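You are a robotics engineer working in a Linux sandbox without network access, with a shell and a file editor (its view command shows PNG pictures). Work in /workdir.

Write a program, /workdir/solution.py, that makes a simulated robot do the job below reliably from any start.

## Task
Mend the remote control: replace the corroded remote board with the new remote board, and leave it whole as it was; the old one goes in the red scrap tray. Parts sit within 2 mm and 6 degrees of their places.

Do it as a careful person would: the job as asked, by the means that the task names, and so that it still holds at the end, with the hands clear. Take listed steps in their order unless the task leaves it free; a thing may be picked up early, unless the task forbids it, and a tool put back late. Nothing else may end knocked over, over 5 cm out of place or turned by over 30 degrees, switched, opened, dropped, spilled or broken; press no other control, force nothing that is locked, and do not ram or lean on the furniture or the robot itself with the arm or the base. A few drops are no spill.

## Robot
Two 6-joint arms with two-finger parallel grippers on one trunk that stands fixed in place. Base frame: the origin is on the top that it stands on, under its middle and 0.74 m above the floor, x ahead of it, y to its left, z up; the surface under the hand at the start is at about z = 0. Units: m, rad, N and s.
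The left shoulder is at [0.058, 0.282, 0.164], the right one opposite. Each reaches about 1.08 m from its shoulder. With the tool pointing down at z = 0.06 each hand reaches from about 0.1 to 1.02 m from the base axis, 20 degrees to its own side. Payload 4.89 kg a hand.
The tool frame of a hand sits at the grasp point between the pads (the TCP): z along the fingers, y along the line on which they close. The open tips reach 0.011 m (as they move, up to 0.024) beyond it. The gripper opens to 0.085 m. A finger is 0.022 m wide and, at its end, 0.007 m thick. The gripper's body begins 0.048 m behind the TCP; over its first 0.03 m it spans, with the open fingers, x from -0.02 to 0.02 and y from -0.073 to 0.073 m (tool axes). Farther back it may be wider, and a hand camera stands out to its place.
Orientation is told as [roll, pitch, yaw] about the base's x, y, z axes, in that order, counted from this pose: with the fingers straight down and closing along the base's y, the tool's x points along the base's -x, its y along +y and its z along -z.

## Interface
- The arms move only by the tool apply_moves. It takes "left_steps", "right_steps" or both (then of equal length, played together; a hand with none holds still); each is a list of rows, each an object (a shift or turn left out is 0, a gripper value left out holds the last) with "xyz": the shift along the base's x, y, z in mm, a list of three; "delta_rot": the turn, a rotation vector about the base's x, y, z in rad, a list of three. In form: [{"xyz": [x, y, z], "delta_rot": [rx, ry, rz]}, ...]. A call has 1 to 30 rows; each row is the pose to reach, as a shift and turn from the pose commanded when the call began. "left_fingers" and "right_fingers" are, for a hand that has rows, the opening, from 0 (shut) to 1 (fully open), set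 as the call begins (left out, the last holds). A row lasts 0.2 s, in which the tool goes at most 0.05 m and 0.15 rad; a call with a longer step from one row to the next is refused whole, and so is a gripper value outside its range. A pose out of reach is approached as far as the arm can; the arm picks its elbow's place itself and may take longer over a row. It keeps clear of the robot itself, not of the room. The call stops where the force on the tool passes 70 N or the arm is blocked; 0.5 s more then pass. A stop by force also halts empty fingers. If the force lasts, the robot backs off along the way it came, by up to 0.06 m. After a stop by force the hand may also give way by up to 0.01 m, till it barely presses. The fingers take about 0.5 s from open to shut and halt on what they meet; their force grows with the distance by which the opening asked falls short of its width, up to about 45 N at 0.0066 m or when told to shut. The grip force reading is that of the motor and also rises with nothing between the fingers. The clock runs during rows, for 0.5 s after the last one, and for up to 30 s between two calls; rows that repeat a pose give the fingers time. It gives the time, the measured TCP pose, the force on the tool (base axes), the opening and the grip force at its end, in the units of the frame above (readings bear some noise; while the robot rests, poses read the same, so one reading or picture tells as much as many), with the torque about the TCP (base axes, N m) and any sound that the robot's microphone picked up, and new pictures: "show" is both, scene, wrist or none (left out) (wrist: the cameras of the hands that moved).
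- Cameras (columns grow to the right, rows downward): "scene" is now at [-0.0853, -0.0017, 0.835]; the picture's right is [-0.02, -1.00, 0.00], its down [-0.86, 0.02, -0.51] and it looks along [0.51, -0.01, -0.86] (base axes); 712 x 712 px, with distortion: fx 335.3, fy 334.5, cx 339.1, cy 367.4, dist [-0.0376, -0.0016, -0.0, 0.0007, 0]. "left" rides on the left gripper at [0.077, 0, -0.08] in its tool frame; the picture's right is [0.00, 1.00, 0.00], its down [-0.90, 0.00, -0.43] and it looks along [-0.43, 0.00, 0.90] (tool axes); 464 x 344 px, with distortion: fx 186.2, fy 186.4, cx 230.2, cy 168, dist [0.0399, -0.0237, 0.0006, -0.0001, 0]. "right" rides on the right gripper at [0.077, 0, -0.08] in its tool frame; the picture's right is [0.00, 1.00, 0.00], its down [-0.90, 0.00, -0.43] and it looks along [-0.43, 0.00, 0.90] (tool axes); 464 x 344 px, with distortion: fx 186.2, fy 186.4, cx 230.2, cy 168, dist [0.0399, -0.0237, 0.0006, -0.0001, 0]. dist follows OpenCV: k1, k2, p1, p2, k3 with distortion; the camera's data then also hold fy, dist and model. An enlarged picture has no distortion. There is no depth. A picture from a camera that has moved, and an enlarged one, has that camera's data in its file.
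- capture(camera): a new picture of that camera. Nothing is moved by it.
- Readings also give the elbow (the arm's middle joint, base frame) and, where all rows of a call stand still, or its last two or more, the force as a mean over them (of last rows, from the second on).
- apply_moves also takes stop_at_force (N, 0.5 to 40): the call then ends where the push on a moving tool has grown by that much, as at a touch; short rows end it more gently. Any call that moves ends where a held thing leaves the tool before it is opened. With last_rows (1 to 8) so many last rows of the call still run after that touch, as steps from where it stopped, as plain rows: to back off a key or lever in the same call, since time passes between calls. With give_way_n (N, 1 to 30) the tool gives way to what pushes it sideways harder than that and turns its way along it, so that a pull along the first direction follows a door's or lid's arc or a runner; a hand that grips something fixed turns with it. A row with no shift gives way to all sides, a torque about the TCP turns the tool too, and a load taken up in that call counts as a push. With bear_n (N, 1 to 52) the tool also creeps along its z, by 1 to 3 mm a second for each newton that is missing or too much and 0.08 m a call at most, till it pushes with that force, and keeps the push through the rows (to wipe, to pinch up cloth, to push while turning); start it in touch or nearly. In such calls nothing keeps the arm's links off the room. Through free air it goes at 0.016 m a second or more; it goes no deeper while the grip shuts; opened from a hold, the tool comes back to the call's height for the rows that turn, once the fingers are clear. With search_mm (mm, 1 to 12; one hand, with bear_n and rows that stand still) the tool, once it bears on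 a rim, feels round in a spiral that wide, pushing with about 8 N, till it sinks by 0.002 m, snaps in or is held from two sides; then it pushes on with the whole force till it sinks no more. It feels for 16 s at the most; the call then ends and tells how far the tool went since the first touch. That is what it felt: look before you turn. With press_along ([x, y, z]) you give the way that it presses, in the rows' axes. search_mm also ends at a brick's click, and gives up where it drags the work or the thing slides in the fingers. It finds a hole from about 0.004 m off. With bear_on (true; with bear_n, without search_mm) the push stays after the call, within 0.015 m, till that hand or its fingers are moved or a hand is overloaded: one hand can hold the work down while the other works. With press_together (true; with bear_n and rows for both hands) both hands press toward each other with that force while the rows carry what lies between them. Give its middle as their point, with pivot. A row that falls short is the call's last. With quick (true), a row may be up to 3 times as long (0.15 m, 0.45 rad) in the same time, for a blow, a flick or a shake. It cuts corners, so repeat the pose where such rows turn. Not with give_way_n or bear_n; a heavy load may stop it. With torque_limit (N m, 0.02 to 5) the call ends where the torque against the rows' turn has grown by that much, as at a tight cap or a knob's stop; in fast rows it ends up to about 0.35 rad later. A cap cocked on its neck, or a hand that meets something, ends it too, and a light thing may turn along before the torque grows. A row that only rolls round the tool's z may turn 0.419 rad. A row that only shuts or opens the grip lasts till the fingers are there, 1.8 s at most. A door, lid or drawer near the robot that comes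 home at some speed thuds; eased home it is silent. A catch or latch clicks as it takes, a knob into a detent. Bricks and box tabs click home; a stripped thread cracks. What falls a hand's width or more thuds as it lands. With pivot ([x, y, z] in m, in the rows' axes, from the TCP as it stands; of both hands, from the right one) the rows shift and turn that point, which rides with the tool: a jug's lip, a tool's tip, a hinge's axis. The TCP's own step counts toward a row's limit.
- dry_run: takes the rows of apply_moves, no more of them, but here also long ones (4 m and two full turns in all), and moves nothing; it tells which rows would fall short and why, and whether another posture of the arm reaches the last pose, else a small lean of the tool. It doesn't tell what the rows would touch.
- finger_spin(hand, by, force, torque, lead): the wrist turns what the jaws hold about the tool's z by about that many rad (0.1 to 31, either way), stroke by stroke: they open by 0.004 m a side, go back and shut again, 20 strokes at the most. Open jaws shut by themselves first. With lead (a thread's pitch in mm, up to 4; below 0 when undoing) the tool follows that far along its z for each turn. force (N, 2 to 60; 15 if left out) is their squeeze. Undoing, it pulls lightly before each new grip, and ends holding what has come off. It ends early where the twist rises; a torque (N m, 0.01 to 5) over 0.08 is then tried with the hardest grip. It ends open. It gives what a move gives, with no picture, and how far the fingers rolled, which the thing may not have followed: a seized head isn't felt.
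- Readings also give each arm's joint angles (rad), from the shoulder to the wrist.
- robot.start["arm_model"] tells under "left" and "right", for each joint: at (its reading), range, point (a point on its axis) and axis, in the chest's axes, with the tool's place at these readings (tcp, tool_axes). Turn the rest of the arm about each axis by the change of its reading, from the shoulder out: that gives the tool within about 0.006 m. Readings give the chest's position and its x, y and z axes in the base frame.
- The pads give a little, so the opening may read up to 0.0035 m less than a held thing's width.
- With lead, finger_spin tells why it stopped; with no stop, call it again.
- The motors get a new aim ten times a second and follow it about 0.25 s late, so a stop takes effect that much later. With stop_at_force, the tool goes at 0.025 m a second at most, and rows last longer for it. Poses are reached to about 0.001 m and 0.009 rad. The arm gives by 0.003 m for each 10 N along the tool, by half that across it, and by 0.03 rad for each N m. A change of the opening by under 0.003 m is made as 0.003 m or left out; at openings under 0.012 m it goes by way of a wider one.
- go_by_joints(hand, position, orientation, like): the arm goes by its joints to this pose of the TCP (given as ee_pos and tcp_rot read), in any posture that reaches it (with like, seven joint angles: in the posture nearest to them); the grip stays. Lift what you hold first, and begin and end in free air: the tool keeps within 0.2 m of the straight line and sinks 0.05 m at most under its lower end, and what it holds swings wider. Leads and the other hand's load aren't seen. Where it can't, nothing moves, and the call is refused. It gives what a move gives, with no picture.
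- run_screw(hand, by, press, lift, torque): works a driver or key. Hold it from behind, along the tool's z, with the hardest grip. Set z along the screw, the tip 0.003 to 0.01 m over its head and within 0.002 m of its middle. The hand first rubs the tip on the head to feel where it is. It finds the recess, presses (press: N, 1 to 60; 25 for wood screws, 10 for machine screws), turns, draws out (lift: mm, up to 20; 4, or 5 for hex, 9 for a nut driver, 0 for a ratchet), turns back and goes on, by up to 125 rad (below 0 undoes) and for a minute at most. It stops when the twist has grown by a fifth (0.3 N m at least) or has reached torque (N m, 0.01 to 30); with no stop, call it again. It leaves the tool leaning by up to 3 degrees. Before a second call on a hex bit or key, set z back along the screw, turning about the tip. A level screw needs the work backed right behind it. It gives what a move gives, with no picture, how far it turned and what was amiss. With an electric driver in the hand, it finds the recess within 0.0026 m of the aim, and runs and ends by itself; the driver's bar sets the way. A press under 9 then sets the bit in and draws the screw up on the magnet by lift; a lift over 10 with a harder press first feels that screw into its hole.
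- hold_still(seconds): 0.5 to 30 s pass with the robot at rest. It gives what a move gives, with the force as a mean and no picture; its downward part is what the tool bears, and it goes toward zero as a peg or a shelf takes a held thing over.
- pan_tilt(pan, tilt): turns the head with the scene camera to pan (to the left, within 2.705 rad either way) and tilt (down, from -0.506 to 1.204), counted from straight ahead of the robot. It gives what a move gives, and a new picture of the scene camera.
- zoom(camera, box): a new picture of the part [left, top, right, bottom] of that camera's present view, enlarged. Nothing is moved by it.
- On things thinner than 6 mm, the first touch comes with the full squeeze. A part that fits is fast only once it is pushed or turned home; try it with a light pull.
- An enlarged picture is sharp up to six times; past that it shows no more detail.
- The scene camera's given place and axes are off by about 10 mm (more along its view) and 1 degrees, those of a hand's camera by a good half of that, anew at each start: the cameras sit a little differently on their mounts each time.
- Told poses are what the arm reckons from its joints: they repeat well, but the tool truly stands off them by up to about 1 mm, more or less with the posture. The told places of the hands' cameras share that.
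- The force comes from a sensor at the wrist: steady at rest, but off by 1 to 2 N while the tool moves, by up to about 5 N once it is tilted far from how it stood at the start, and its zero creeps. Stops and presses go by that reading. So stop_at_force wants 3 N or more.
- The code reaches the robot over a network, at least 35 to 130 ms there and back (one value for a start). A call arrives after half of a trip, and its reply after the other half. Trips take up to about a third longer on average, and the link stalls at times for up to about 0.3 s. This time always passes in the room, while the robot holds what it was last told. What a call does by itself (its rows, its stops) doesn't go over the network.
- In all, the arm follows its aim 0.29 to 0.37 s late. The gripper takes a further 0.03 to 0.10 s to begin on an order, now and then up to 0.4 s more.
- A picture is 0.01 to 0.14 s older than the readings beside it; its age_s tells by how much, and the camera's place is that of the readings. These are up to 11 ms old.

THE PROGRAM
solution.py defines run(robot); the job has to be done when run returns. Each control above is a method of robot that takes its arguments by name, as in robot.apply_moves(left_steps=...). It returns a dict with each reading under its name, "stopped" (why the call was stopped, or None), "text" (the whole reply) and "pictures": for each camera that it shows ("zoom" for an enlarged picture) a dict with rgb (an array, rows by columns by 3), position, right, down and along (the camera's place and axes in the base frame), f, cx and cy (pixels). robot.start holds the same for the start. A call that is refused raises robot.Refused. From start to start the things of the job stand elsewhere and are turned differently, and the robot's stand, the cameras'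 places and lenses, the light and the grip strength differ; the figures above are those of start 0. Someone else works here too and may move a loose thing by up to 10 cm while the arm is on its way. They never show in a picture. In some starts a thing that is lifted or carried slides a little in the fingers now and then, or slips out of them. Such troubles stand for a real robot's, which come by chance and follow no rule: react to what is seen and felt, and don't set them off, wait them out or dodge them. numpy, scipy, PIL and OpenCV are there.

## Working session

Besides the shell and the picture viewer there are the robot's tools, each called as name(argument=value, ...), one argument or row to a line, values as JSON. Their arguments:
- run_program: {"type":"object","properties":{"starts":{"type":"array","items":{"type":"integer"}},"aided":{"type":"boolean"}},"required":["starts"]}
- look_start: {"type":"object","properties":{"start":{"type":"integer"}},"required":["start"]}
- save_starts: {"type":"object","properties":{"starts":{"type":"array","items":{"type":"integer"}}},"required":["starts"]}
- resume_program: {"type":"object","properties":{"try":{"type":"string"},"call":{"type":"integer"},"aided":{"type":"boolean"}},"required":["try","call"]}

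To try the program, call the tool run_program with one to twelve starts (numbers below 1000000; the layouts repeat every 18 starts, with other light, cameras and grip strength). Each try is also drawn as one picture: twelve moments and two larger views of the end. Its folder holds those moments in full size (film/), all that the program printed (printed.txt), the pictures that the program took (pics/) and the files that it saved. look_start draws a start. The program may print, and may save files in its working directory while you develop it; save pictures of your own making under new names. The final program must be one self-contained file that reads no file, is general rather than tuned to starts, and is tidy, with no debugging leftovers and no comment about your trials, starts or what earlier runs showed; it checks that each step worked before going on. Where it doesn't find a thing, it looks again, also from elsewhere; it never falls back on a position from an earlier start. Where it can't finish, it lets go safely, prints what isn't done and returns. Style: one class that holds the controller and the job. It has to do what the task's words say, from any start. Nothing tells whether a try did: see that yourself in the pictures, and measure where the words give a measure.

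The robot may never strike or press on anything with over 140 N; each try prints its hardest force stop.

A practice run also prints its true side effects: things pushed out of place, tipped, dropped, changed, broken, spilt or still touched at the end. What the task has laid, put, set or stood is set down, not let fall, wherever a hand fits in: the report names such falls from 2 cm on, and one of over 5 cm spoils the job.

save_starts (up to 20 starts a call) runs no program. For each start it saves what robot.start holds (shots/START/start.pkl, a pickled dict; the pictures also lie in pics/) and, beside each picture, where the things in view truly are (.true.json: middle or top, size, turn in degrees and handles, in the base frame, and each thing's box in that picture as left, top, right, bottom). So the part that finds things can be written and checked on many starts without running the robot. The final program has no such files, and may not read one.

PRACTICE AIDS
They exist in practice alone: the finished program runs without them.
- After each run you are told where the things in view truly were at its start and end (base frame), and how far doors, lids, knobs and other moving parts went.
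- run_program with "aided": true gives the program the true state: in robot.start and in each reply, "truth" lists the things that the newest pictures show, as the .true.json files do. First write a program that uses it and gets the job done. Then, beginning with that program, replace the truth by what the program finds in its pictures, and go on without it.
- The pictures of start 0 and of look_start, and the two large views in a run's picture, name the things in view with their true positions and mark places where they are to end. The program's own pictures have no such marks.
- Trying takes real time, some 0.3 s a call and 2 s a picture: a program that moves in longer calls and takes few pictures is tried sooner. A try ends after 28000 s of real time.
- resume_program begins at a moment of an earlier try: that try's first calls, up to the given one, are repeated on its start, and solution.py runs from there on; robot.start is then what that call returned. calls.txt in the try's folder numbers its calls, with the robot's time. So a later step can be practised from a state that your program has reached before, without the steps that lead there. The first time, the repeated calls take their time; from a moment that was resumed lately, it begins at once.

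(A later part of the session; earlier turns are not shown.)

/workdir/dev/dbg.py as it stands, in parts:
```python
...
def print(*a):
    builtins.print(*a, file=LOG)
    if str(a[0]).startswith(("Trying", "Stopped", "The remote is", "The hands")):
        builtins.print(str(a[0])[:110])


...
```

run_program(
  starts=[84,85,86,87,88,89,90,91,92,93,94,95],
)

```text
start 84: the program ran to its end; ended at 596 s after 335 calls; force stops 0; side effects: none; picture: runs/072_start84/film.png
truly, at the start (base frame, m): remote body middle [0.335, -0.053, 0.02], turned -66.0 degrees; new remote board middle [0.442, -0.197, 0.016], turned -85.0 degrees; rubber keypad middle [0.326, -0.035, 0.032], turned -66.0 degrees; face plate middle [0.326, -0.035, 0.026], turned -66.0 degrees; red scrap tray top [0.343, 0.217, 0.011], turned 95.0 degrees; remote control leaflet middle [0.62, 0.07, 0.133], turned -91.0 degrees; scrap tray middle [0.343, 0.217, 0.016], turned -85.0 degrees; job board middle [0.35, 0.006, 0.008], turned -85.0 degrees
truly, at the end (base frame, m): remote body middle [0.336, -0.052, 0.02], turned -65.0 degrees; new remote board middle [0.327, -0.035, 0.026], turned -65.0 degrees; rubber keypad middle [0.327, -0.034, 0.032], turned -65.0 degrees; face plate middle [0.327, -0.034, 0.026], turned -66.0 degrees; corroded remote board middle [0.344, 0.216, 0.012], turned 4.0 degrees; red scrap tray top [0.343, 0.216, 0.011], turned 95.0 degrees; blue t-shirt middle [0.503, 0.652, 0.046], its own corners (two of the hem, then the upper outer ends) [[0.461, 0.553, 0.002], [0.479, 0.585, 0.001], [0.543, 0.555, 0.03], [0.529, 0.555, 0.004]], the middle of its top edge [0.525, 0.71, 0.079], 13% lying open; scrap tray middle [0.343, 0.216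, 0.016], turned -85.0 degrees; remote control leaflet middle [0.62, 0.07, 0.133], turned -91.0 degrees
The remote is mended, and the old board is in the scrap tray.

start 85: the program ran to its end; ended at 585 s after 358 calls; force stops 0; side effects: none; picture: runs/072_start85/film.png
truly, at the start (base frame, m): remote body middle [0.264, 0.095, 0.02], turned -46.0 degrees; new remote board middle [0.317, -0.149, 0.016], turned -92.0 degrees; rubber keypad middle [0.25, 0.109, 0.032], turned -46.0 degrees; face plate middle [0.25, 0.109, 0.026], turned -46.0 degrees; red scrap tray top [0.265, 0.273, 0.011], turned 88.0 degrees; remote control leaflet middle [0.506, 0.125, 0.133], turned -91.0 degrees; job board middle [0.249, 0.063, 0.008], turned -92.0 degrees; blue t-shirt middle [0.404, 0.701, 0.046], its own corners (two of the hem, then the upper outer ends) [[0.361, 0.603, 0.002], [0.38, 0.635, 0.001], [0.444, 0.605, 0.03], [0.429, 0.605, 0.004]], the middle of its top edge [0.425, 0.76, 0.079], 13% lying open; scrap tray middle [0.265, 0.273, 0.016], turned -92.0 degrees
truly, at the end (base frame, m): remote body middle [0.263, 0.094, 0.02], turned -45.0 degrees; new remote board middle [0.249, 0.108, 0.026], turned -45.0 degrees; rubber keypad middle [0.249, 0.108, 0.032], turned -45.0 degrees; face plate middle [0.249, 0.108, 0.026], turned -45.0 degrees; corroded remote board middle [0.266, 0.273, 0.012], turned -2.0 degrees; red scrap tray top [0.265, 0.273, 0.011], turned 88.0 degrees; remote control leaflet middle [0.506, 0.125, 0.133], turned -91.0 degrees; blue t-shirt middle [0.404, 0.701, 0.046], its own corners (two of the hem, then the upper outer ends) [[0.361, 0.603, 0.002], [0.38, 0.635, 0.001], [0.444, 0.605, 0.03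], [0.429, 0.605, 0.004]], the middle of its top edge [0.425, 0.76, 0.079], 13% lying open; scrap tray middle [0.265, 0.273, 0.016], turned -92.0 degrees
Trying again to take the face plate off: the face plate slipped out of the fingers.
The remote is mended, and the old board is in the scrap tray.

start 86: the program ran to its end; ended at 556 s after 318 calls; force stops 0; side effects: none; picture: runs/072_start86/film.png
truly, at the start (base frame, m): remote body middle [0.299, -0.008, 0.02], turned -88.0 degrees; new remote board middle [0.444, -0.156, 0.016], turned -86.0 degrees; rubber keypad middle [0.298, 0.012, 0.032], turned -88.0 degrees; face plate middle [0.298, 0.012, 0.026], turned -88.0 degrees; red scrap tray top [0.347, 0.258, 0.011], turned 94.0 degrees; remote control leaflet middle [0.617, 0.072, 0.133], turned -89.0 degrees; job board middle [0.353, 0.048, 0.008], turned -86.0 degrees; scrap tray middle [0.347, 0.258, 0.016], turned -86.0 degrees
truly, at the end (base frame, m): remote body middle [0.3, -0.008, 0.02], turned -89.0 degrees; new remote board middle [0.299, 0.012, 0.026], turned -88.0 degrees; rubber keypad middle [0.3, 0.012, 0.032], turned -88.0 degrees; face plate middle [0.299, 0.012, 0.026], turned -88.0 degrees; corroded remote board middle [0.348, 0.258, 0.012], turned 4.0 degrees; red scrap tray top [0.347, 0.258, 0.011], turned 94.0 degrees; scrap tray middle [0.347, 0.258, 0.016], turned -86.0 degrees; blue t-shirt middle [0.504, 0.701, 0.046], its own corners (two of the hem, then the upper outer ends) [[0.461, 0.603, 0.002], [0.48, 0.635, 0.001], [0.544, 0.605, 0.03], [0.529, 0.605, 0.004]], the middle of its top edge [0.525, 0.76, 0.079], 13% lying open; remote control leaflet middle [0.617, 0.072, 0.133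], turned -89.0 degrees
The remote is mended, and the old board is in the scrap tray.

start 87: the program ran to its end; ended at 572 s after 333 calls; force stops 0; side effects: none; picture: runs/072_start87/film.png
truly, at the start (base frame, m): remote body middle [0.324, 0.004, 0.02], turned -123.0 degrees; new remote board middle [0.405, -0.195, 0.016], turned -95.0 degrees; rubber keypad middle [0.334, 0.02, 0.032], turned -123.0 degrees; face plate middle [0.334, 0.02, 0.026], turned -123.0 degrees; red scrap tray top [0.376, 0.229, 0.011], turned 85.0 degrees; remote control leaflet middle [0.617, 0.009, 0.133], turned -93.0 degrees; scrap tray middle [0.376, 0.229, 0.016], turned -95.0 degrees; job board middle [0.348, 0.02, 0.008], turned -95.0 degrees
truly, at the end (base frame, m): remote body middle [0.323, 0.003, 0.02], turned -123.0 degrees; new remote board middle [0.335, 0.02, 0.026], turned -123.0 degrees; rubber keypad middle [0.334, 0.02, 0.032], turned -123.0 degrees; face plate middle [0.334, 0.02, 0.026], turned -123.0 degrees; corroded remote board middle [0.376, 0.229, 0.012], turned -5.0 degrees; red scrap tray top [0.376, 0.229, 0.011], turned 85.0 degrees; blue t-shirt middle [0.504, 0.651, 0.046], its own corners (two of the hem, then the upper outer ends) [[0.461, 0.553, 0.002], [0.48, 0.585, 0.001], [0.544, 0.555, 0.03], [0.529, 0.555, 0.004]], the middle of its top edge [0.525, 0.71, 0.079], 13% lying open; scrap tray middle [0.376, 0.229, 0.016], turned -95.0 degrees
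The remote is mended, and the old board is in the scrap tray.

start 88: the program ran to its end; ended at 643 s after 372 calls; force stops 0; side effects: none; picture: runs/072_start88/film.png
truly, at the start (base frame, m): remote body middle [0.313, 0.115, 0.02], turned -62.0 degrees; new remote board middle [0.346, -0.143, 0.016], turned -92.0 degrees; rubber keypad middle [0.304, 0.133, 0.032], turned -62.0 degrees; face plate middle [0.304, 0.133, 0.026], turned -62.0 degrees; red scrap tray top [0.292, 0.278, 0.011], turned 88.0 degrees; remote control leaflet middle [0.556, -0.015, 0.133], turned -87.0 degrees; job board middle [0.277, 0.068, 0.008], turned -92.0 degrees; blue t-shirt middle [0.454, 0.701, 0.046], its own corners (two of the hem, then the upper outer ends) [[0.411, 0.603, 0.002], [0.43, 0.635, 0.001], [0.494, 0.605, 0.03], [0.479, 0.605, 0.004]], the middle of its top edge [0.475, 0.76, 0.079], 13% lying open
truly, at the end (base frame, m): remote body middle [0.312, 0.116, 0.02], turned -62.0 degrees; new remote board middle [0.303, 0.133, 0.026], turned -62.0 degrees; rubber keypad middle [0.303, 0.133, 0.032], turned -62.0 degrees; face plate middle [0.303, 0.133, 0.026], turned -62.0 degrees; corroded remote board middle [0.293, 0.277, 0.012], turned -1.0 degrees; red scrap tray top [0.292, 0.278, 0.011], turned 88.0 degrees; blue t-shirt middle [0.454, 0.701, 0.046], its own corners (two of the hem, then the upper outer ends) [[0.411, 0.603, 0.002], [0.43, 0.635, 0.001], [0.494, 0.605, 0.03], [0.479, 0.605, 0.004]], the middle of its top edge [0.475, 0.76, 0.079], 13% lying open; scrap tray middle [0.292, 0.278, 0.016], turned -92.0 degrees
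Trying again to take the face plate off: the face plate slipped out of the fingers.
The remote is mended, and the old board is in the scrap tray.

start 89: the program ran to its end; ended at 533 s after 327 calls; force stops 0; side effects: none; picture: runs/072_start89/film.png
truly, at the start (base frame, m): remote body middle [0.329, -0.027, 0.02], turned -79.0 degrees; new remote board middle [0.437, -0.195, 0.016], turned -88.0 degrees; rubber keypad middle [0.325, -0.008, 0.032], turned -79.0 degrees; face plate middle [0.325, -0.008, 0.026], turned -79.0 degrees; red scrap tray top [0.356, 0.222, 0.011], turned 92.0 degrees; remote control leaflet middle [0.603, 0.001, 0.133], turned -89.0 degrees; scrap tray middle [0.356, 0.222, 0.016], turned -88.0 degrees; job board middle [0.354, 0.012, 0.008], turned -88.0 degrees
truly, at the end (base frame, m): remote body middle [0.328, -0.028, 0.02], turned -79.0 degrees; new remote board middle [0.324, -0.009, 0.026], turned -79.0 degrees; rubber keypad middle [0.325, -0.009, 0.032], turned -79.0 degrees; face plate middle [0.324, -0.009, 0.026], turned -79.0 degrees; corroded remote board middle [0.357, 0.223, 0.012], turned 2.0 degrees; red scrap tray top [0.356, 0.222, 0.011], turned 92.0 degrees; blue t-shirt middle [0.504, 0.651, 0.046], its own corners (two of the hem, then the upper outer ends) [[0.461, 0.553, 0.002], [0.48, 0.585, 0.001], [0.544, 0.555, 0.03], [0.529, 0.555, 0.004]], the middle of its top edge [0.525, 0.71, 0.079], 13% lying open; scrap tray middle [0.356, 0.222, 0.016], turned -88.0 degrees
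The remote is mended, and the old board is in the scrap tray.

start 90: the program ran to its end; ended at 551 s after 317 calls; force stops 0; side effects: none; picture: runs/072_start90/film.png
truly, at the start (base frame, m): remote body middle [0.224, 0.053, 0.02], turned -93.0 degrees; new remote board middle [0.362, -0.109, 0.016], turned -91.0 degrees; rubber keypad middle [0.225, 0.073, 0.032], turned -93.0 degrees; face plate middle [0.225, 0.073, 0.026], turned -93.0 degrees; red scrap tray top [0.335, 0.116, 0.011], turned -8.0 degrees; remote control leaflet middle [0.573, 0.038, 0.133], turned -91.0 degrees; scrap tray middle [0.335, 0.116, 0.016], turned 172.0 degrees; job board middle [0.291, 0.102, 0.008], turned -91.0 degrees
truly, at the end (base frame, m): remote body middle [0.224, 0.052, 0.02], turned -93.0 degrees; new remote board middle [0.225, 0.072, 0.026], turned -93.0 degrees; rubber keypad middle [0.225, 0.072, 0.032], turned -93.0 degrees; face plate middle [0.225, 0.072, 0.026], turned -93.0 degrees; corroded remote board middle [0.335, 0.116, 0.012], turned -98.0 degrees; red scrap tray top [0.335, 0.116, 0.011], turned -8.0 degrees; blue t-shirt middle [0.454, 0.701, 0.046], its own corners (two of the hem, then the upper outer ends) [[0.411, 0.603, 0.002], [0.43, 0.635, 0.001], [0.494, 0.605, 0.03], [0.479, 0.605, 0.004]], the middle of its top edge [0.475, 0.76, 0.079], 13% lying open
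The remote is mended, and the old board is in the scrap tray.

start 91: the program ran to its end; ended at 671 s after 331 calls; force stops 0; side effects: none; picture: runs/072_start91/film.png
truly, at the start (base frame, m): remote body middle [0.338, 0.059, 0.02], turned -130.0 degrees; new remote board middle [0.386, -0.205, 0.016], turned -98.0 degrees; rubber keypad middle [0.351, 0.074, 0.032], turned -130.0 degrees; face plate middle [0.351, 0.074, 0.026], turned -130.0 degrees; red scrap tray top [0.381, 0.22, 0.011], turned 82.0 degrees; remote control leaflet middle [0.625, 0.015, 0.133], turned -90.0 degrees; scrap tray middle [0.381, 0.22, 0.016], turned -98.0 degrees; blue t-shirt middle [0.504, 0.651, 0.046], its own corners (two of the hem, then the upper outer ends) [[0.461, 0.553, 0.002], [0.48, 0.585, 0.001], [0.544, 0.555, 0.03], [0.529, 0.555, 0.004]], the middle of its top edge [0.525, 0.71, 0.079], 13% lying open; job board middle [0.341, 0.014, 0.008], turned -98.0 degrees
truly, at the end (base frame, m): remote body middle [0.338, 0.059, 0.02], turned -131.0 degrees; new remote board middle [0.351, 0.074, 0.026], turned -131.0 degrees; rubber keypad middle [0.351, 0.075, 0.032], turned -131.0 degrees; face plate middle [0.351, 0.075, 0.026], turned -131.0 degrees; corroded remote board middle [0.381, 0.22, 0.012], turned -8.0 degrees; red scrap tray top [0.381, 0.22, 0.011], turned 82.0 degrees; blue t-shirt middle [0.504, 0.651, 0.046], its own corners (two of the hem, then the upper outer ends) [[0.461, 0.553, 0.002], [0.48, 0.585, 0.001], [0.544, 0.555, 0.03], [0.529, 0.555, 0.004]], the middle of its top edge [0.525, 0.71, 0.079], 13% lying open; scrap tray middle [0.381, 0.22, 0.016], turned -98.0 degrees
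Trying again to fit the new board: the new board slipped out of the fingers.
The remote is mended, and the old board is in the scrap tray.

start 92: the program ran to its end; ended at 554 s after 332 calls; force stops 0; side effects: none; picture: runs/072_start92/film.png
truly, at the start (base frame, m): remote body middle [0.237, 0.111, 0.02], turned -45.0 degrees; new remote board middle [0.338, -0.135, 0.016], turned -87.0 degrees; rubber keypad middle [0.223, 0.126, 0.032], turned -45.0 degrees; face plate middle [0.223, 0.126, 0.026], turned -45.0 degrees; red scrap tray top [0.252, 0.281, 0.011], turned 93.0 degrees; remote control leaflet middle [0.516, 0.052, 0.133], turned -88.0 degrees; job board middle [0.253, 0.071, 0.008], turned -87.0 degrees; scrap tray middle [0.252, 0.281, 0.016], turned -87.0 degrees; blue t-shirt middle [0.404, 0.701, 0.046], its own corners (two of the hem, then the upper outer ends) [[0.361, 0.603, 0.002], [0.38, 0.635, 0.001], [0.444, 0.605, 0.03], [0.429, 0.605, 0.004]], the middle of its top edge [0.425, 0.76, 0.079], 13% lying open
truly, at the end (base frame, m): remote body middle [0.238, 0.112, 0.02], turned -45.0 degrees; new remote board middle [0.225, 0.126, 0.026], turned -45.0 degrees; rubber keypad middle [0.224, 0.126, 0.032], turned -45.0 degrees; face plate middle [0.224, 0.126, 0.026], turned -45.0 degrees; corroded remote board middle [0.258, 0.282, 0.012], turned 3.0 degrees; red scrap tray top [0.252, 0.281, 0.011], turned 93.0 degrees; blue t-shirt middle [0.404, 0.701, 0.046], its own corners (two of the hem, then the upper outer ends) [[0.361, 0.603, 0.002], [0.38, 0.635, 0.001], [0.444, 0.605, 0.03], [0.429, 0.605, 0.004]], the middle of its top edge [0.425, 0.76, 0.079], 13% lying open; scrap tray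 middle [0.252, 0.281, 0.016], turned -87.0 degrees; remote control leaflet middle [0.516, 0.052, 0.133], turned -88.0 degrees
The remote is mended, and the old board is in the scrap tray.

start 93: the program ran to its end; ended at 561 s after 319 calls; force stops 0; side effects: none; picture: runs/072_start93/film.png
truly, at the start (base frame, m): remote body middle [0.297, -0.049, 0.02], turned -70.0 degrees; new remote board middle [0.428, -0.211, 0.016], turned -88.0 degrees; rubber keypad middle [0.29, -0.03, 0.032], turned -70.0 degrees; face plate middle [0.29, -0.03, 0.026], turned -70.0 degrees; red scrap tray top [0.345, 0.205, 0.011], turned 92.0 degrees; remote control leaflet middle [0.608, 0.041, 0.133], turned -91.0 degrees; scrap tray middle [0.345, 0.205, 0.016], turned -88.0 degrees; job board middle [0.344, -0.005, 0.008], turned -88.0 degrees
truly, at the end (base frame, m): remote body middle [0.296, -0.048, 0.02], turned -71.0 degrees; new remote board middle [0.289, -0.03, 0.026], turned -71.0 degrees; rubber keypad middle [0.29, -0.03, 0.032], turned -71.0 degrees; face plate middle [0.29, -0.029, 0.026], turned -70.0 degrees; corroded remote board middle [0.346, 0.206, 0.012], turned 3.0 degrees; red scrap tray top [0.345, 0.205, 0.011], turned 92.0 degrees; blue t-shirt middle [0.504, 0.651, 0.046], its own corners (two of the hem, then the upper outer ends) [[0.461, 0.553, 0.002], [0.48, 0.585, 0.001], [0.544, 0.555, 0.03], [0.529, 0.555, 0.004]], the middle of its top edge [0.525, 0.71, 0.079], 13% lying open; scrap tray middle [0.345, 0.205, 0.016], turned -88.0 degrees
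The remote is mended, and the old board is in the scrap tray.

start 94: the program ran to its end; ended at 584 s after 354 calls; force stops 0; side effects: none; picture: runs/072_start94/film.png
truly, at the start (base frame, m): remote body middle [0.238, 0.082, 0.02], turned -91.0 degrees; new remote board middle [0.378, -0.075, 0.016], turned -87.0 degrees; rubber keypad middle [0.238, 0.102, 0.032], turned -91.0 degrees; face plate middle [0.238, 0.102, 0.026], turned -91.0 degrees; red scrap tray top [0.291, 0.341, 0.011], turned 93.0 degrees; remote control leaflet middle [0.573, 0.079, 0.133], turned -91.0 degrees; scrap tray middle [0.291, 0.341, 0.016], turned -87.0 degrees; blue t-shirt middle [0.454, 0.751, 0.046], its own corners (two of the hem, then the upper outer ends) [[0.411, 0.653, 0.002], [0.43, 0.685, 0.001], [0.494, 0.655, 0.03], [0.479, 0.655, 0.004]], the middle of its top edge [0.475, 0.81, 0.079], 13% lying open; job board middle [0.292, 0.13, 0.008], turned -87.0 degrees
truly, at the end (base frame, m): remote body middle [0.238, 0.082, 0.02], turned -91.0 degrees; new remote board middle [0.239, 0.101, 0.026], turned -91.0 degrees; rubber keypad middle [0.239, 0.101, 0.032], turned -91.0 degrees; face plate middle [0.239, 0.102, 0.026], turned -91.0 degrees; corroded remote board middle [0.291, 0.341, 0.012], turned 3.0 degrees; red scrap tray top [0.291, 0.341, 0.011], turned 93.0 degrees; scrap tray middle [0.291, 0.341, 0.016], turned -87.0 degrees; remote control leaflet middle [0.573, 0.079, 0.133], turned -91.0 degrees; blue t-shirt middle [0.454, 0.751, 0.046], its own corners (two of the hem, then the upper outer ends) [[0.411, 0.653, 0.002], [0.43, 0.685, 0.001], [0.494, 0.655, 0.03], [0.479, 0.655, 0.004]], the middle of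 its top edge [0.475, 0.81, 0.079], 13% lying open
Trying again to fit the keypad: the keypad stopped short of its seat.
Trying again to snap the face plate on: the face plate slipped out of the fingers.
The remote is mended, and the old board is in the scrap tray.

start 95: the program ran to its end; ended at 535 s after 327 calls; force stops 0; side effects: none; picture: runs/072_start95/film.png
truly, at the start (base frame, m): remote body middle [0.317, 0.098, 0.02], turned -82.0 degrees; new remote board middle [0.383, -0.136, 0.016], turned -89.0 degrees; rubber keypad middle [0.314, 0.118, 0.032], turned -82.0 degrees; face plate middle [0.314, 0.118, 0.026], turned -82.0 degrees; red scrap tray top [0.308, 0.282, 0.011], turned 91.0 degrees; remote control leaflet middle [0.548, 0.092, 0.133], turned -91.0 degrees; blue t-shirt middle [0.454, 0.701, 0.046], its own corners (two of the hem, then the upper outer ends) [[0.411, 0.603, 0.002], [0.43, 0.635, 0.001], [0.494, 0.605, 0.03], [0.479, 0.605, 0.004]], the middle of its top edge [0.475, 0.76, 0.079], 13% lying open; job board middle [0.303, 0.072, 0.008], turned -89.0 degrees; scrap tray middle [0.308, 0.282, 0.016], turned -89.0 degrees
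truly, at the end (base frame, m): remote body middle [0.317, 0.098, 0.02], turned -82.0 degrees; new remote board middle [0.315, 0.118, 0.026], turned -82.0 degrees; rubber keypad middle [0.315, 0.117, 0.032], turned -82.0 degrees; face plate middle [0.315, 0.118, 0.026], turned -82.0 degrees; corroded remote board middle [0.309, 0.283, 0.012], turned 1.0 degrees; red scrap tray top [0.308, 0.282, 0.011], turned 91.0 degrees; scrap tray middle [0.308, 0.282, 0.016], turned -89.0 degrees; blue t-shirt middle [0.454, 0.701, 0.046], its own corners (two of the hem, then the upper outer ends) [[0.411, 0.603, 0.002], [0.43, 0.635, 0.001], [0.494, 0.605, 0.03], [0.479, 0.605, 0.004]], the middle of its top edge [0.475, 0.76, 0.079], 13% lying open; remote control leaflet middle [0.548, 0.092, 0.133], turned -91.0 degrees
The remote is mended, and the old board is in the scrap tray.
```

View /workdir/runs/072_start94/film.png

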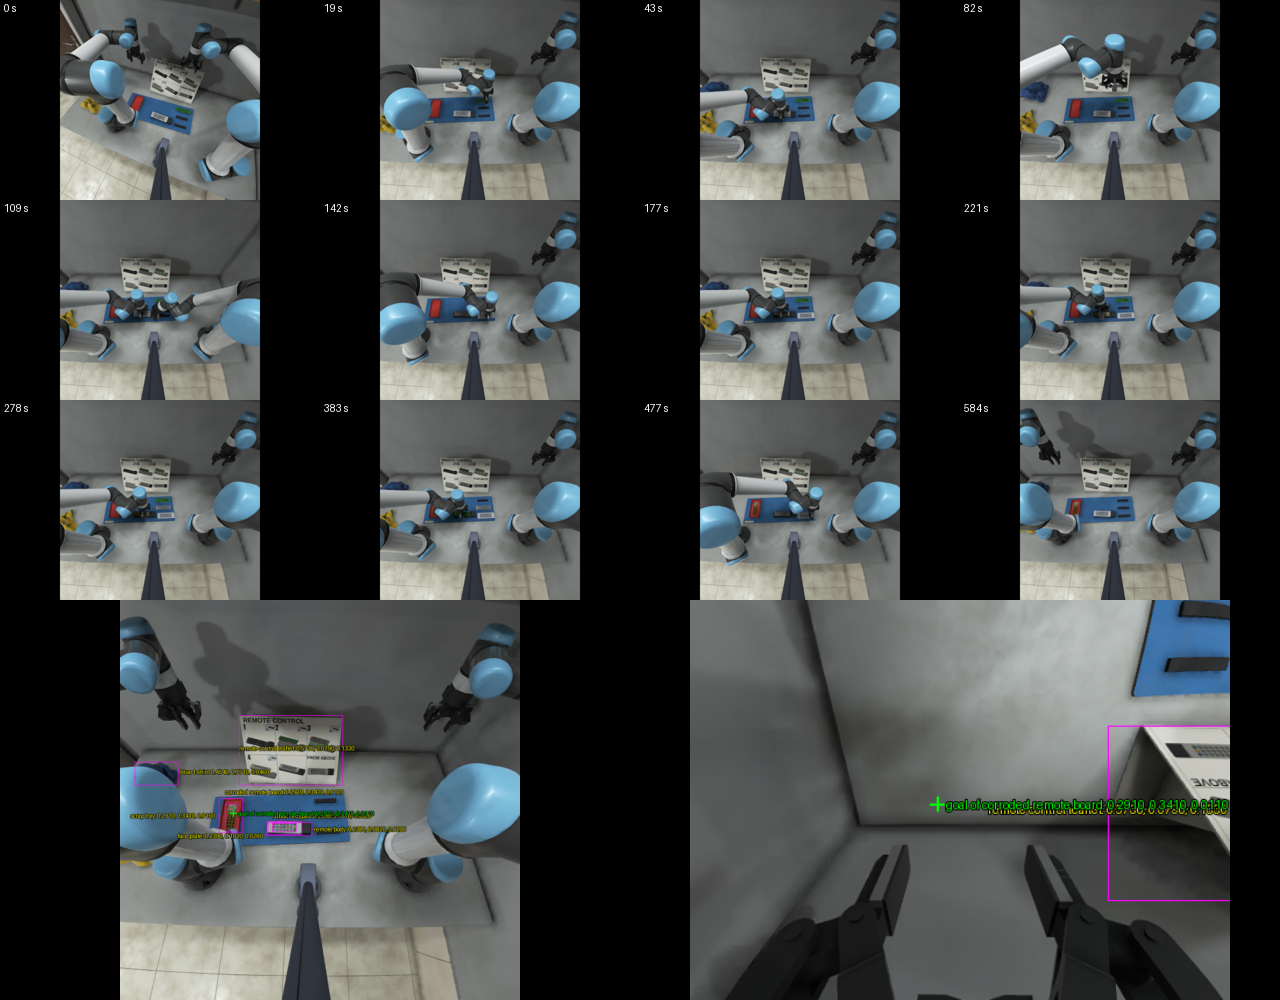

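```bash
cd /workdir; ls runs/072_start94; sed -n '236,275p' runs/072_start94/calls.txt | cut -c1-220
```

```text
calls.txt
film
film.png
pics
printed.txt
solution.py
236 395.0 s apply_moves
237 395.9 s apply_moves
238 397.3 s apply_moves
239 399.4 s apply_moves
240 400.7 s apply_moves
241 401.6 s apply_moves
242 402.9 s apply_moves
243 404.0 s apply_moves
244 405.9 s apply_moves
245 407.6 s apply_moves
246 408.5 s apply_moves
247 410.3 s apply_moves
248 411.9 s apply_moves
249 413.2 s apply_moves
250 414.9 s apply_moves
251 416.6 s apply_moves
252 417.5 s apply_moves
253 421.9 s apply_moves
254 424.6 s apply_moves
255 427.9 s apply_moves
256 428.7 s apply_moves
257 431.5 s apply_moves
258 432.6 s apply_moves
259 433.5 s apply_moves
260 438.0 s apply_moves
261 439.0 s apply_moves
262 440.1 s apply_moves
263 441.2 s apply_moves
264 442.2 s apply_moves
265 443.5 s apply_moves
266 444.6 s apply_moves
267 445.9 s apply_moves
268 447.2 s apply_moves
269 448.1 s apply_moves
270 450.0 s apply_moves
271 451.5 s apply_moves
272 452.4 s apply_moves
273 454.8 s apply_moves
274 455.7 s apply_moves
275 458.1 s apply_moves
```

```bash
cd /workdir; python3 - <<'E'
import ast,re,collections
s=open('solution.py').read(); t=ast.parse(s)
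names=collections.Counter(re.findall(r'[A-Za-z_]\w*',s))
for n in ast.walk(t):
    if isinstance(n,ast.FunctionDef) and names[n.name]<2: print('unused def',n.name)
    if isinstance(n,ast.FunctionDef):
        st={x.id for x in ast.walk(n) if isinstance(x,ast.Name) and isinstance(x.ctx,ast.Store)}|{a.arg for a in n.args.args}
        ld={x.id for x in ast.walk(n) if isinstance(x,ast.Name) and isinstance(x.ctx,ast.Load)}
        if st-ld-{'_','self'}: print('unused local',n.name,st-ld-{'_','self'})
for n in t.body:
    if isinstance(n,ast.Assign):
        for x in ast.walk(n.targets[0]):
            if isinstance(x,ast.Name) and names[x.id]<2: print('unused const',x.id)
    if isinstance(n,(ast.Import,ast.ImportFrom)):
        for a in n.names:
            if names[(a.asname or a.name)]<2: print('unused import',a.name)
print([n.name for n in t.body if isinstance(n,(ast.ClassDef,ast.FunctionDef))])
E
grep -n -i -E "truth|open\(|pickle|debug|trial|layout|todo" solution.py; grep -n "print(" solution.py; cmp solution.py dev/main.py && echo same
```

```text
unused def run
unused def __init__
['RemoteMender', 'run']
100:                print(f"Stopped: {error}.")
101:                print("Not done:", "; ".join(what for what, _ in steps[index:]))
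104:            print("The remote is mended, and the old board is in the scrap tray.")
114:                print(f"Trying again to {what}: {upset}.")
147:        if self.distance_to("body", self.footprint(name)).min() < 0:
211:        outline = self.footprint("old board")
278:            print(f"The hands could not be withdrawn: {error}.")
347:        return name == "remote" or self.distance_to("body", self.footprint(name)).max() < 0
358:        under = self.relief(self.footprint(name), name)
1175:    def footprint(self, name):
same
```

run_program(
  starts=[96,97,98,99,100,101,102,103,104,105,106,107],
)

```text
start 96: the program ran to its end; ended at 528 s after 330 calls; force stops 0; side effects: none; picture: runs/073_start96/film.png
truly, at the start (base frame, m): remote body middle [0.332, -0.004, 0.02], turned -103.0 degrees; new remote board middle [0.406, -0.196, 0.016], turned -90.0 degrees; rubber keypad middle [0.337, 0.016, 0.032], turned -103.0 degrees; face plate middle [0.337, 0.016, 0.026], turned -103.0 degrees; red scrap tray top [0.342, 0.224, 0.011], turned 90.0 degrees; remote control leaflet middle [0.598, 0.077, 0.133], turned -85.0 degrees; scrap tray middle [0.342, 0.224, 0.016], turned -90.0 degrees; job board middle [0.332, 0.014, 0.008], turned -90.0 degrees
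truly, at the end (base frame, m): remote body middle [0.334, -0.004, 0.02], turned -103.0 degrees; new remote board middle [0.338, 0.015, 0.026], turned -103.0 degrees; rubber keypad middle [0.338, 0.015, 0.032], turned -103.0 degrees; face plate middle [0.338, 0.016, 0.026], turned -103.0 degrees; corroded remote board middle [0.342, 0.224, 0.012], turned 0.0 degrees; red scrap tray top [0.342, 0.224, 0.011], turned 90.0 degrees; blue t-shirt middle [0.504, 0.651, 0.046], its own corners (two of the hem, then the upper outer ends) [[0.461, 0.553, 0.002], [0.48, 0.585, 0.001], [0.544, 0.555, 0.03], [0.529, 0.555, 0.004]], the middle of its top edge [0.525, 0.71, 0.079], 13% lying open; scrap tray middle [0.342, 0.224, 0.016], turned -90.0 degrees; remote control leaflet middle [0.598, 0.077, 0.133], turned -85.0 degrees
The remote is mended, and the old board is in the scrap tray.

start 97: the program ran to its end; ended at 603 s after 312 calls; force stops 0; side effects: none; picture: runs/073_start97/film.png
truly, at the start (base frame, m): remote body middle [0.284, 0.037, 0.02], turned -124.0 degrees; new remote board middle [0.364, -0.142, 0.016], turned -92.0 degrees; rubber keypad middle [0.295, 0.054, 0.032], turned -124.0 degrees; face plate middle [0.295, 0.054, 0.026], turned -124.0 degrees; red scrap tray top [0.31, 0.28, 0.011], turned 88.0 degrees; remote control leaflet middle [0.544, -0.043, 0.133], turned -92.0 degrees; scrap tray middle [0.31, 0.28, 0.016], turned -92.0 degrees; job board middle [0.295, 0.07, 0.008], turned -92.0 degrees
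truly, at the end (base frame, m): remote body middle [0.284, 0.037, 0.02], turned -124.0 degrees; new remote board middle [0.295, 0.053, 0.026], turned -124.0 degrees; rubber keypad middle [0.295, 0.053, 0.032], turned -124.0 degrees; face plate middle [0.295, 0.054, 0.026], turned -124.0 degrees; corroded remote board middle [0.31, 0.279, 0.012], turned -1.0 degrees; red scrap tray top [0.31, 0.28, 0.011], turned 88.0 degrees; scrap tray middle [0.31, 0.28, 0.016], turned -92.0 degrees; blue t-shirt middle [0.454, 0.701, 0.046], its own corners (two of the hem, then the upper outer ends) [[0.411, 0.603, 0.002], [0.43, 0.635, 0.001], [0.494, 0.605, 0.03], [0.479, 0.605, 0.004]], the middle of its top edge [0.475, 0.76, 0.079], 13% lying open
The remote is mended, and the old board is in the scrap tray.

start 98: the program ran to its end; ended at 564 s after 320 calls; force stops 0; side effects: none; picture: runs/073_start98/film.png
truly, at the start (base frame, m): remote body middle [0.259, -0.012, 0.02], turned -90.0 degrees; new remote board middle [0.396, -0.209, 0.016], turned -94.0 degrees; rubber keypad middle [0.259, 0.008, 0.032], turned -90.0 degrees; face plate middle [0.259, 0.008, 0.026], turned -90.0 degrees; red scrap tray top [0.36, 0.215, 0.011], turned 86.0 degrees; scrap tray middle [0.36, 0.215, 0.016], turned -94.0 degrees; remote control leaflet middle [0.625, -0.075, 0.133], turned -90.0 degrees; job board middle [0.336, 0.006, 0.008], turned -94.0 degrees
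truly, at the end (base frame, m): remote body middle [0.26, -0.012, 0.02], turned -90.0 degrees; new remote board middle [0.26, 0.008, 0.026], turned -90.0 degrees; rubber keypad middle [0.26, 0.008, 0.032], turned -90.0 degrees; face plate middle [0.26, 0.008, 0.026], turned -90.0 degrees; corroded remote board middle [0.36, 0.215, 0.012], turned -4.0 degrees; red scrap tray top [0.36, 0.214, 0.011], turned 86.0 degrees; blue t-shirt middle [0.503, 0.652, 0.046], its own corners (two of the hem, then the upper outer ends) [[0.461, 0.553, 0.002], [0.479, 0.585, 0.001], [0.543, 0.555, 0.03], [0.529, 0.555, 0.004]], the middle of its top edge [0.525, 0.71, 0.079], 13% lying open; scrap tray middle [0.36, 0.214, 0.016], turned -94.0 degrees
The remote is mended, and the old board is in the scrap tray.

start 99: the program ran to its end; ended at 692 s after 371 calls; force stops 0; side effects: none; picture: runs/073_start99/film.png
truly, at the start (base frame, m): remote body middle [0.305, 0.049, 0.02], turned -116.0 degrees; new remote board middle [0.423, -0.212, 0.016], turned -90.0 degrees; rubber keypad middle [0.314, 0.067, 0.032], turned -116.0 degrees; face plate middle [0.314, 0.067, 0.026], turned -116.0 degrees; red scrap tray top [0.356, 0.208, 0.011], turned 90.0 degrees; remote control leaflet middle [0.619, 0.057, 0.133], turned -89.0 degrees; scrap tray middle [0.356, 0.208, 0.016], turned -90.0 degrees; job board middle [0.347, -0.002, 0.008], turned -90.0 degrees
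truly, at the end (base frame, m): remote body middle [0.307, 0.048, 0.02], turned -116.0 degrees; new remote board middle [0.316, 0.065, 0.026], turned -116.0 degrees; rubber keypad middle [0.316, 0.066, 0.032], turned -116.0 degrees; face plate middle [0.316, 0.066, 0.026], turned -116.0 degrees; corroded remote board middle [0.356, 0.208, 0.012], turned 0.0 degrees; red scrap tray top [0.356, 0.208, 0.011], turned 90.0 degrees; blue t-shirt middle [0.504, 0.651, 0.046], its own corners (two of the hem, then the upper outer ends) [[0.461, 0.553, 0.002], [0.48, 0.585, 0.001], [0.544, 0.555, 0.03], [0.529, 0.555, 0.004]], the middle of its top edge [0.525, 0.71, 0.079], 13% lying open; scrap tray middle [0.356, 0.208, 0.016], turned -90.0 degrees
Trying again to take the face plate off: the hand met something on its way.
Trying again to fit the keypad: the keypad needed a better grip.
The remote is mended, and the old board is in the scrap tray.

start 100: the program ran to its end; ended at 563 s after 331 calls; force stops 0; side effects: none; picture: runs/073_start100/film.png
truly, at the start (base frame, m): remote body middle [0.328, 0.01, 0.02], turned -87.0 degrees; new remote board middle [0.427, -0.192, 0.016], turned -91.0 degrees; rubber keypad middle [0.327, 0.03, 0.032], turned -87.0 degrees; face plate middle [0.327, 0.03, 0.026], turned -87.0 degrees; red scrap tray top [0.367, 0.228, 0.011], turned 89.0 degrees; remote control leaflet middle [0.616, -0.061, 0.133], turned -90.0 degrees; scrap tray middle [0.367, 0.228, 0.016], turned -91.0 degrees
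truly, at the end (base frame, m): remote body middle [0.329, 0.01, 0.02], turned -87.0 degrees; new remote board middle [0.327, 0.029, 0.026], turned -87.0 degrees; rubber keypad middle [0.328, 0.029, 0.032], turned -87.0 degrees; face plate middle [0.328, 0.03, 0.026], turned -87.0 degrees; corroded remote board middle [0.367, 0.228, 0.012], turned -1.0 degrees; red scrap tray top [0.367, 0.228, 0.011], turned 89.0 degrees; blue t-shirt middle [0.504, 0.651, 0.046], its own corners (two of the hem, then the upper outer ends) [[0.461, 0.553, 0.002], [0.48, 0.585, 0.001], [0.544, 0.555, 0.03], [0.529, 0.555, 0.004]], the middle of its top edge [0.525, 0.71, 0.079], 13% lying open; scrap tray middle [0.367, 0.228, 0.016], turned -91.0 degrees
The remote is mended, and the old board is in the scrap tray.

start 101: the program ran to its end; ended at 538 s after 316 calls; force stops 0; side effects: none; picture: runs/073_start101/film.png
truly, at the start (base frame, m): remote body middle [0.296, -0.051, 0.02], turned -83.0 degrees; new remote board middle [0.422, -0.212, 0.016], turned -90.0 degrees; rubber keypad middle [0.294, -0.031, 0.032], turned -83.0 degrees; face plate middle [0.294, -0.031, 0.026], turned -83.0 degrees; red scrap tray top [0.356, 0.208, 0.011], turned 90.0 degrees; remote control leaflet middle [0.61, -0.071, 0.133], turned -88.0 degrees; scrap tray middle [0.356, 0.208, 0.016], turned -90.0 degrees; job board middle [0.347, -0.002, 0.008], turned -90.0 degrees
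truly, at the end (base frame, m): remote body middle [0.295, -0.051, 0.02], turned -82.0 degrees; new remote board middle [0.293, -0.032, 0.026], turned -82.0 degrees; rubber keypad middle [0.293, -0.032, 0.032], turned -82.0 degrees; face plate middle [0.293, -0.031, 0.026], turned -82.0 degrees; corroded remote board middle [0.356, 0.208, 0.012], turned 0.0 degrees; red scrap tray top [0.356, 0.208, 0.011], turned 90.0 degrees; blue t-shirt middle [0.504, 0.651, 0.046], its own corners (two of the hem, then the upper outer ends) [[0.461, 0.553, 0.002], [0.48, 0.585, 0.001], [0.544, 0.555, 0.03], [0.529, 0.555, 0.004]], the middle of its top edge [0.525, 0.71, 0.079], 13% lying open; scrap tray middle [0.356, 0.208, 0.016], turned -90.0 degrees
The remote is mended, and the old board is in the scrap tray.

start 102: the program ran to its end; ended at 560 s after 336 calls; force stops 0; side effects: none; picture: runs/073_start102/film.png
truly, at the start (base frame, m): remote body middle [0.335, -0.053, 0.02], turned -66.0 degrees; new remote board middle [0.442, -0.197, 0.016], turned -85.0 degrees; rubber keypad middle [0.326, -0.035, 0.032], turned -66.0 degrees; face plate middle [0.326, -0.035, 0.026], turned -66.0 degrees; red scrap tray top [0.344, 0.216, 0.011], turned 95.0 degrees; remote control leaflet middle [0.62, 0.07, 0.133], turned -91.0 degrees; scrap tray middle [0.344, 0.216, 0.016], turned -85.0 degrees; job board middle [0.35, 0.006, 0.008], turned -85.0 degrees
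truly, at the end (base frame, m): remote body middle [0.336, -0.053, 0.02], turned -66.0 degrees; new remote board middle [0.328, -0.035, 0.026], turned -66.0 degrees; rubber keypad middle [0.327, -0.035, 0.032], turned -66.0 degrees; face plate middle [0.328, -0.034, 0.026], turned -66.0 degrees; corroded remote board middle [0.344, 0.217, 0.012], turned 5.0 degrees; red scrap tray top [0.344, 0.216, 0.011], turned 95.0 degrees; blue t-shirt middle [0.504, 0.651, 0.046], its own corners (two of the hem, then the upper outer ends) [[0.461, 0.553, 0.002], [0.48, 0.585, 0.001], [0.544, 0.555, 0.03], [0.529, 0.555, 0.004]], the middle of its top edge [0.525, 0.71, 0.079], 13% lying open; scrap tray middle [0.344, 0.216, 0.016], turned -85.0 degrees; remote control leaflet middle [0.62, 0.07, 0.133], turned -91.0 degrees
The remote is mended, and the old board is in the scrap tray.

start 103: the program ran to its end; ended at 569 s after 331 calls; force stops 0; side effects: none; picture: runs/073_start103/film.png
truly, at the start (base frame, m): remote body middle [0.264, 0.095, 0.02], turned -46.0 degrees; new remote board middle [0.317, -0.149, 0.016], turned -92.0 degrees; rubber keypad middle [0.25, 0.109, 0.032], turned -46.0 degrees; face plate middle [0.25, 0.109, 0.026], turned -46.0 degrees; red scrap tray top [0.265, 0.273, 0.011], turned 88.0 degrees; remote control leaflet middle [0.506, 0.125, 0.133], turned -91.0 degrees; blue t-shirt middle [0.404, 0.701, 0.046], its own corners (two of the hem, then the upper outer ends) [[0.361, 0.603, 0.002], [0.38, 0.635, 0.001], [0.444, 0.605, 0.03], [0.429, 0.605, 0.004]], the middle of its top edge [0.425, 0.76, 0.079], 13% lying open; job board middle [0.249, 0.063, 0.008], turned -92.0 degrees; scrap tray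 middle [0.265, 0.273, 0.016], turned -92.0 degrees
truly, at the end (base frame, m): remote body middle [0.262, 0.094, 0.02], turned -45.0 degrees; new remote board middle [0.248, 0.108, 0.026], turned -45.0 degrees; rubber keypad middle [0.248, 0.108, 0.032], turned -45.0 degrees; face plate middle [0.248, 0.108, 0.026], turned -45.0 degrees; corroded remote board middle [0.265, 0.274, 0.012], turned -2.0 degrees; red scrap tray top [0.265, 0.273, 0.011], turned 88.0 degrees; remote control leaflet middle [0.506, 0.125, 0.133], turned -91.0 degrees; blue t-shirt middle [0.404, 0.701, 0.046], its own corners (two of the hem, then the upper outer ends) [[0.361, 0.603, 0.002], [0.38, 0.635, 0.001], [0.444, 0.605, 0.03], [0.429, 0.605, 0.004]], the middle of its top edge [0.425, 0.76, 0.079], 13% lying open; scrap tray middle [0.265, 0.273, 0.016], turned -92.0 degrees
The remote is mended, and the old board is in the scrap tray.

start 104: the program ran to its end; ended at 582 s after 325 calls; force stops 0; side effects: none; picture: runs/073_start104/film.png
truly, at the start (base frame, m): remote body middle [0.299, -0.008, 0.02], turned -88.0 degrees; new remote board middle [0.444, -0.156, 0.016], turned -86.0 degrees; rubber keypad middle [0.298, 0.012, 0.032], turned -88.0 degrees; face plate middle [0.298, 0.012, 0.026], turned -88.0 degrees; red scrap tray top [0.347, 0.258, 0.011], turned 94.0 degrees; remote control leaflet middle [0.617, 0.072, 0.133], turned -89.0 degrees; scrap tray middle [0.347, 0.258, 0.016], turned -86.0 degrees; job board middle [0.353, 0.048, 0.008], turned -86.0 degrees
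truly, at the end (base frame, m): remote body middle [0.299, -0.008, 0.02], turned -88.0 degrees; new remote board middle [0.299, 0.012, 0.026], turned -88.0 degrees; rubber keypad middle [0.299, 0.012, 0.032], turned -88.0 degrees; face plate middle [0.299, 0.012, 0.026], turned -88.0 degrees; corroded remote board middle [0.348, 0.258, 0.012], turned 4.0 degrees; red scrap tray top [0.347, 0.258, 0.011], turned 94.0 degrees; scrap tray middle [0.347, 0.258, 0.016], turned -86.0 degrees; blue t-shirt middle [0.504, 0.701, 0.046], its own corners (two of the hem, then the upper outer ends) [[0.461, 0.603, 0.002], [0.48, 0.635, 0.001], [0.544, 0.605, 0.03], [0.529, 0.605, 0.004]], the middle of its top edge [0.525, 0.76, 0.079], 13% lying open; remote control leaflet middle [0.617, 0.072, 0.133], turned -89.0 degrees
The remote is mended, and the old board is in the scrap tray.

start 105: the program ran to its end; ended at 599 s after 339 calls; force stops 0; side effects: none; picture: runs/073_start105/film.png
truly, at the start (base frame, m): remote body middle [0.324, 0.004, 0.02], turned -123.0 degrees; new remote board middle [0.405, -0.195, 0.016], turned -95.0 degrees; rubber keypad middle [0.334, 0.02, 0.032], turned -123.0 degrees; face plate middle [0.334, 0.02, 0.026], turned -123.0 degrees; red scrap tray top [0.376, 0.229, 0.011], turned 85.0 degrees; remote control leaflet middle [0.617, 0.009, 0.133], turned -93.0 degrees; scrap tray middle [0.376, 0.229, 0.016], turned -95.0 degrees
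truly, at the end (base frame, m): remote body middle [0.323, 0.004, 0.02], turned -123.0 degrees; new remote board middle [0.334, 0.021, 0.026], turned -123.0 degrees; rubber keypad middle [0.334, 0.021, 0.032], turned -123.0 degrees; face plate middle [0.334, 0.021, 0.026], turned -123.0 degrees; corroded remote board middle [0.377, 0.228, 0.012], turned -5.0 degrees; red scrap tray top [0.376, 0.229, 0.011], turned 85.0 degrees; blue t-shirt middle [0.503, 0.652, 0.046], its own corners (two of the hem, then the upper outer ends) [[0.461, 0.553, 0.002], [0.479, 0.585, 0.001], [0.543, 0.555, 0.03], [0.529, 0.555, 0.004]], the middle of its top edge [0.525, 0.71, 0.079], 13% lying open; scrap tray middle [0.376, 0.229, 0.016], turned -95.0 degrees
The remote is mended, and the old board is in the scrap tray.

start 106: the program ran to its end; ended at 607 s after 357 calls; force stops 0; side effects: none; picture: runs/073_start106/film.png
truly, at the start (base frame, m): remote body middle [0.313, 0.115, 0.02], turned -62.0 degrees; new remote board middle [0.346, -0.143, 0.016], turned -92.0 degrees; rubber keypad middle [0.304, 0.133, 0.032], turned -62.0 degrees; face plate middle [0.304, 0.133, 0.026], turned -62.0 degrees; red scrap tray top [0.292, 0.278, 0.011], turned 88.0 degrees; remote control leaflet middle [0.556, -0.015, 0.133], turned -87.0 degrees; job board middle [0.277, 0.068, 0.008], turned -92.0 degrees; scrap tray middle [0.292, 0.278, 0.016], turned -92.0 degrees; blue t-shirt middle [0.454, 0.701, 0.046], its own corners (two of the hem, then the upper outer ends) [[0.411, 0.603, 0.002], [0.43, 0.635, 0.001], [0.494, 0.605, 0.03], [0.479, 0.605, 0.004]], the middle of its top edge [0.475, 0.76, 0.079], 13% lying open
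truly, at the end (base frame, m): remote body middle [0.312, 0.115, 0.02], turned -62.0 degrees; new remote board middle [0.302, 0.132, 0.026], turned -62.0 degrees; rubber keypad middle [0.302, 0.132, 0.032], turned -62.0 degrees; face plate middle [0.302, 0.132, 0.026], turned -61.0 degrees; corroded remote board middle [0.307, 0.278, 0.012], turned -2.0 degrees; red scrap tray top [0.292, 0.278, 0.011], turned 88.0 degrees; blue t-shirt middle [0.454, 0.701, 0.046], its own corners (two of the hem, then the upper outer ends) [[0.411, 0.603, 0.002], [0.43, 0.635, 0.001], [0.494, 0.605, 0.03], [0.479, 0.605, 0.004]], the middle of its top edge [0.475, 0.76, 0.079], 13% lying open; scrap tray middle [0.292, 0.278, 0.016], turned -92.0 degrees
Trying again to take the face plate off: the face plate slipped out of the fingers.
Trying again to take the keypad out: the keypad slipped out of the fingers.
Trying again to take the keypad out: the hand cannot reach there.
The remote is mended, and the old board is in the scrap tray.

start 107: the program ran to its end; ended at 532 s after 323 calls; force stops 0; side effects: none; picture: runs/073_start107/film.png
truly, at the start (base frame, m): remote body middle [0.329, -0.027, 0.02], turned -79.0 degrees; new remote board middle [0.437, -0.195, 0.016], turned -88.0 degrees; rubber keypad middle [0.325, -0.008, 0.032], turned -79.0 degrees; face plate middle [0.325, -0.008, 0.026], turned -79.0 degrees; red scrap tray top [0.356, 0.222, 0.011], turned 92.0 degrees; remote control leaflet middle [0.603, 0.001, 0.133], turned -89.0 degrees; scrap tray middle [0.356, 0.222, 0.016], turned -88.0 degrees; job board middle [0.354, 0.012, 0.008], turned -88.0 degrees
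truly, at the end (base frame, m): remote body middle [0.329, -0.027, 0.02], turned -79.0 degrees; new remote board middle [0.325, -0.008, 0.026], turned -79.0 degrees; rubber keypad middle [0.325, -0.008, 0.032], turned -79.0 degrees; face plate middle [0.325, -0.008, 0.026], turned -79.0 degrees; corroded remote board middle [0.357, 0.222, 0.012], turned 2.0 degrees; red scrap tray top [0.356, 0.222, 0.011], turned 92.0 degrees; blue t-shirt middle [0.504, 0.651, 0.046], its own corners (two of the hem, then the upper outer ends) [[0.461, 0.553, 0.002], [0.48, 0.585, 0.001], [0.544, 0.555, 0.03], [0.529, 0.555, 0.004]], the middle of its top edge [0.525, 0.71, 0.079], 13% lying open; scrap tray middle [0.356, 0.222, 0.016], turned -88.0 degrees
The remote is mended, and the old board is in the scrap tray.
```

```bash
cd /workdir; cp solution.py dev/final_v9.py; cat dev/main.py dev/dbg.py > solution.py
```

```text
(no output)
```

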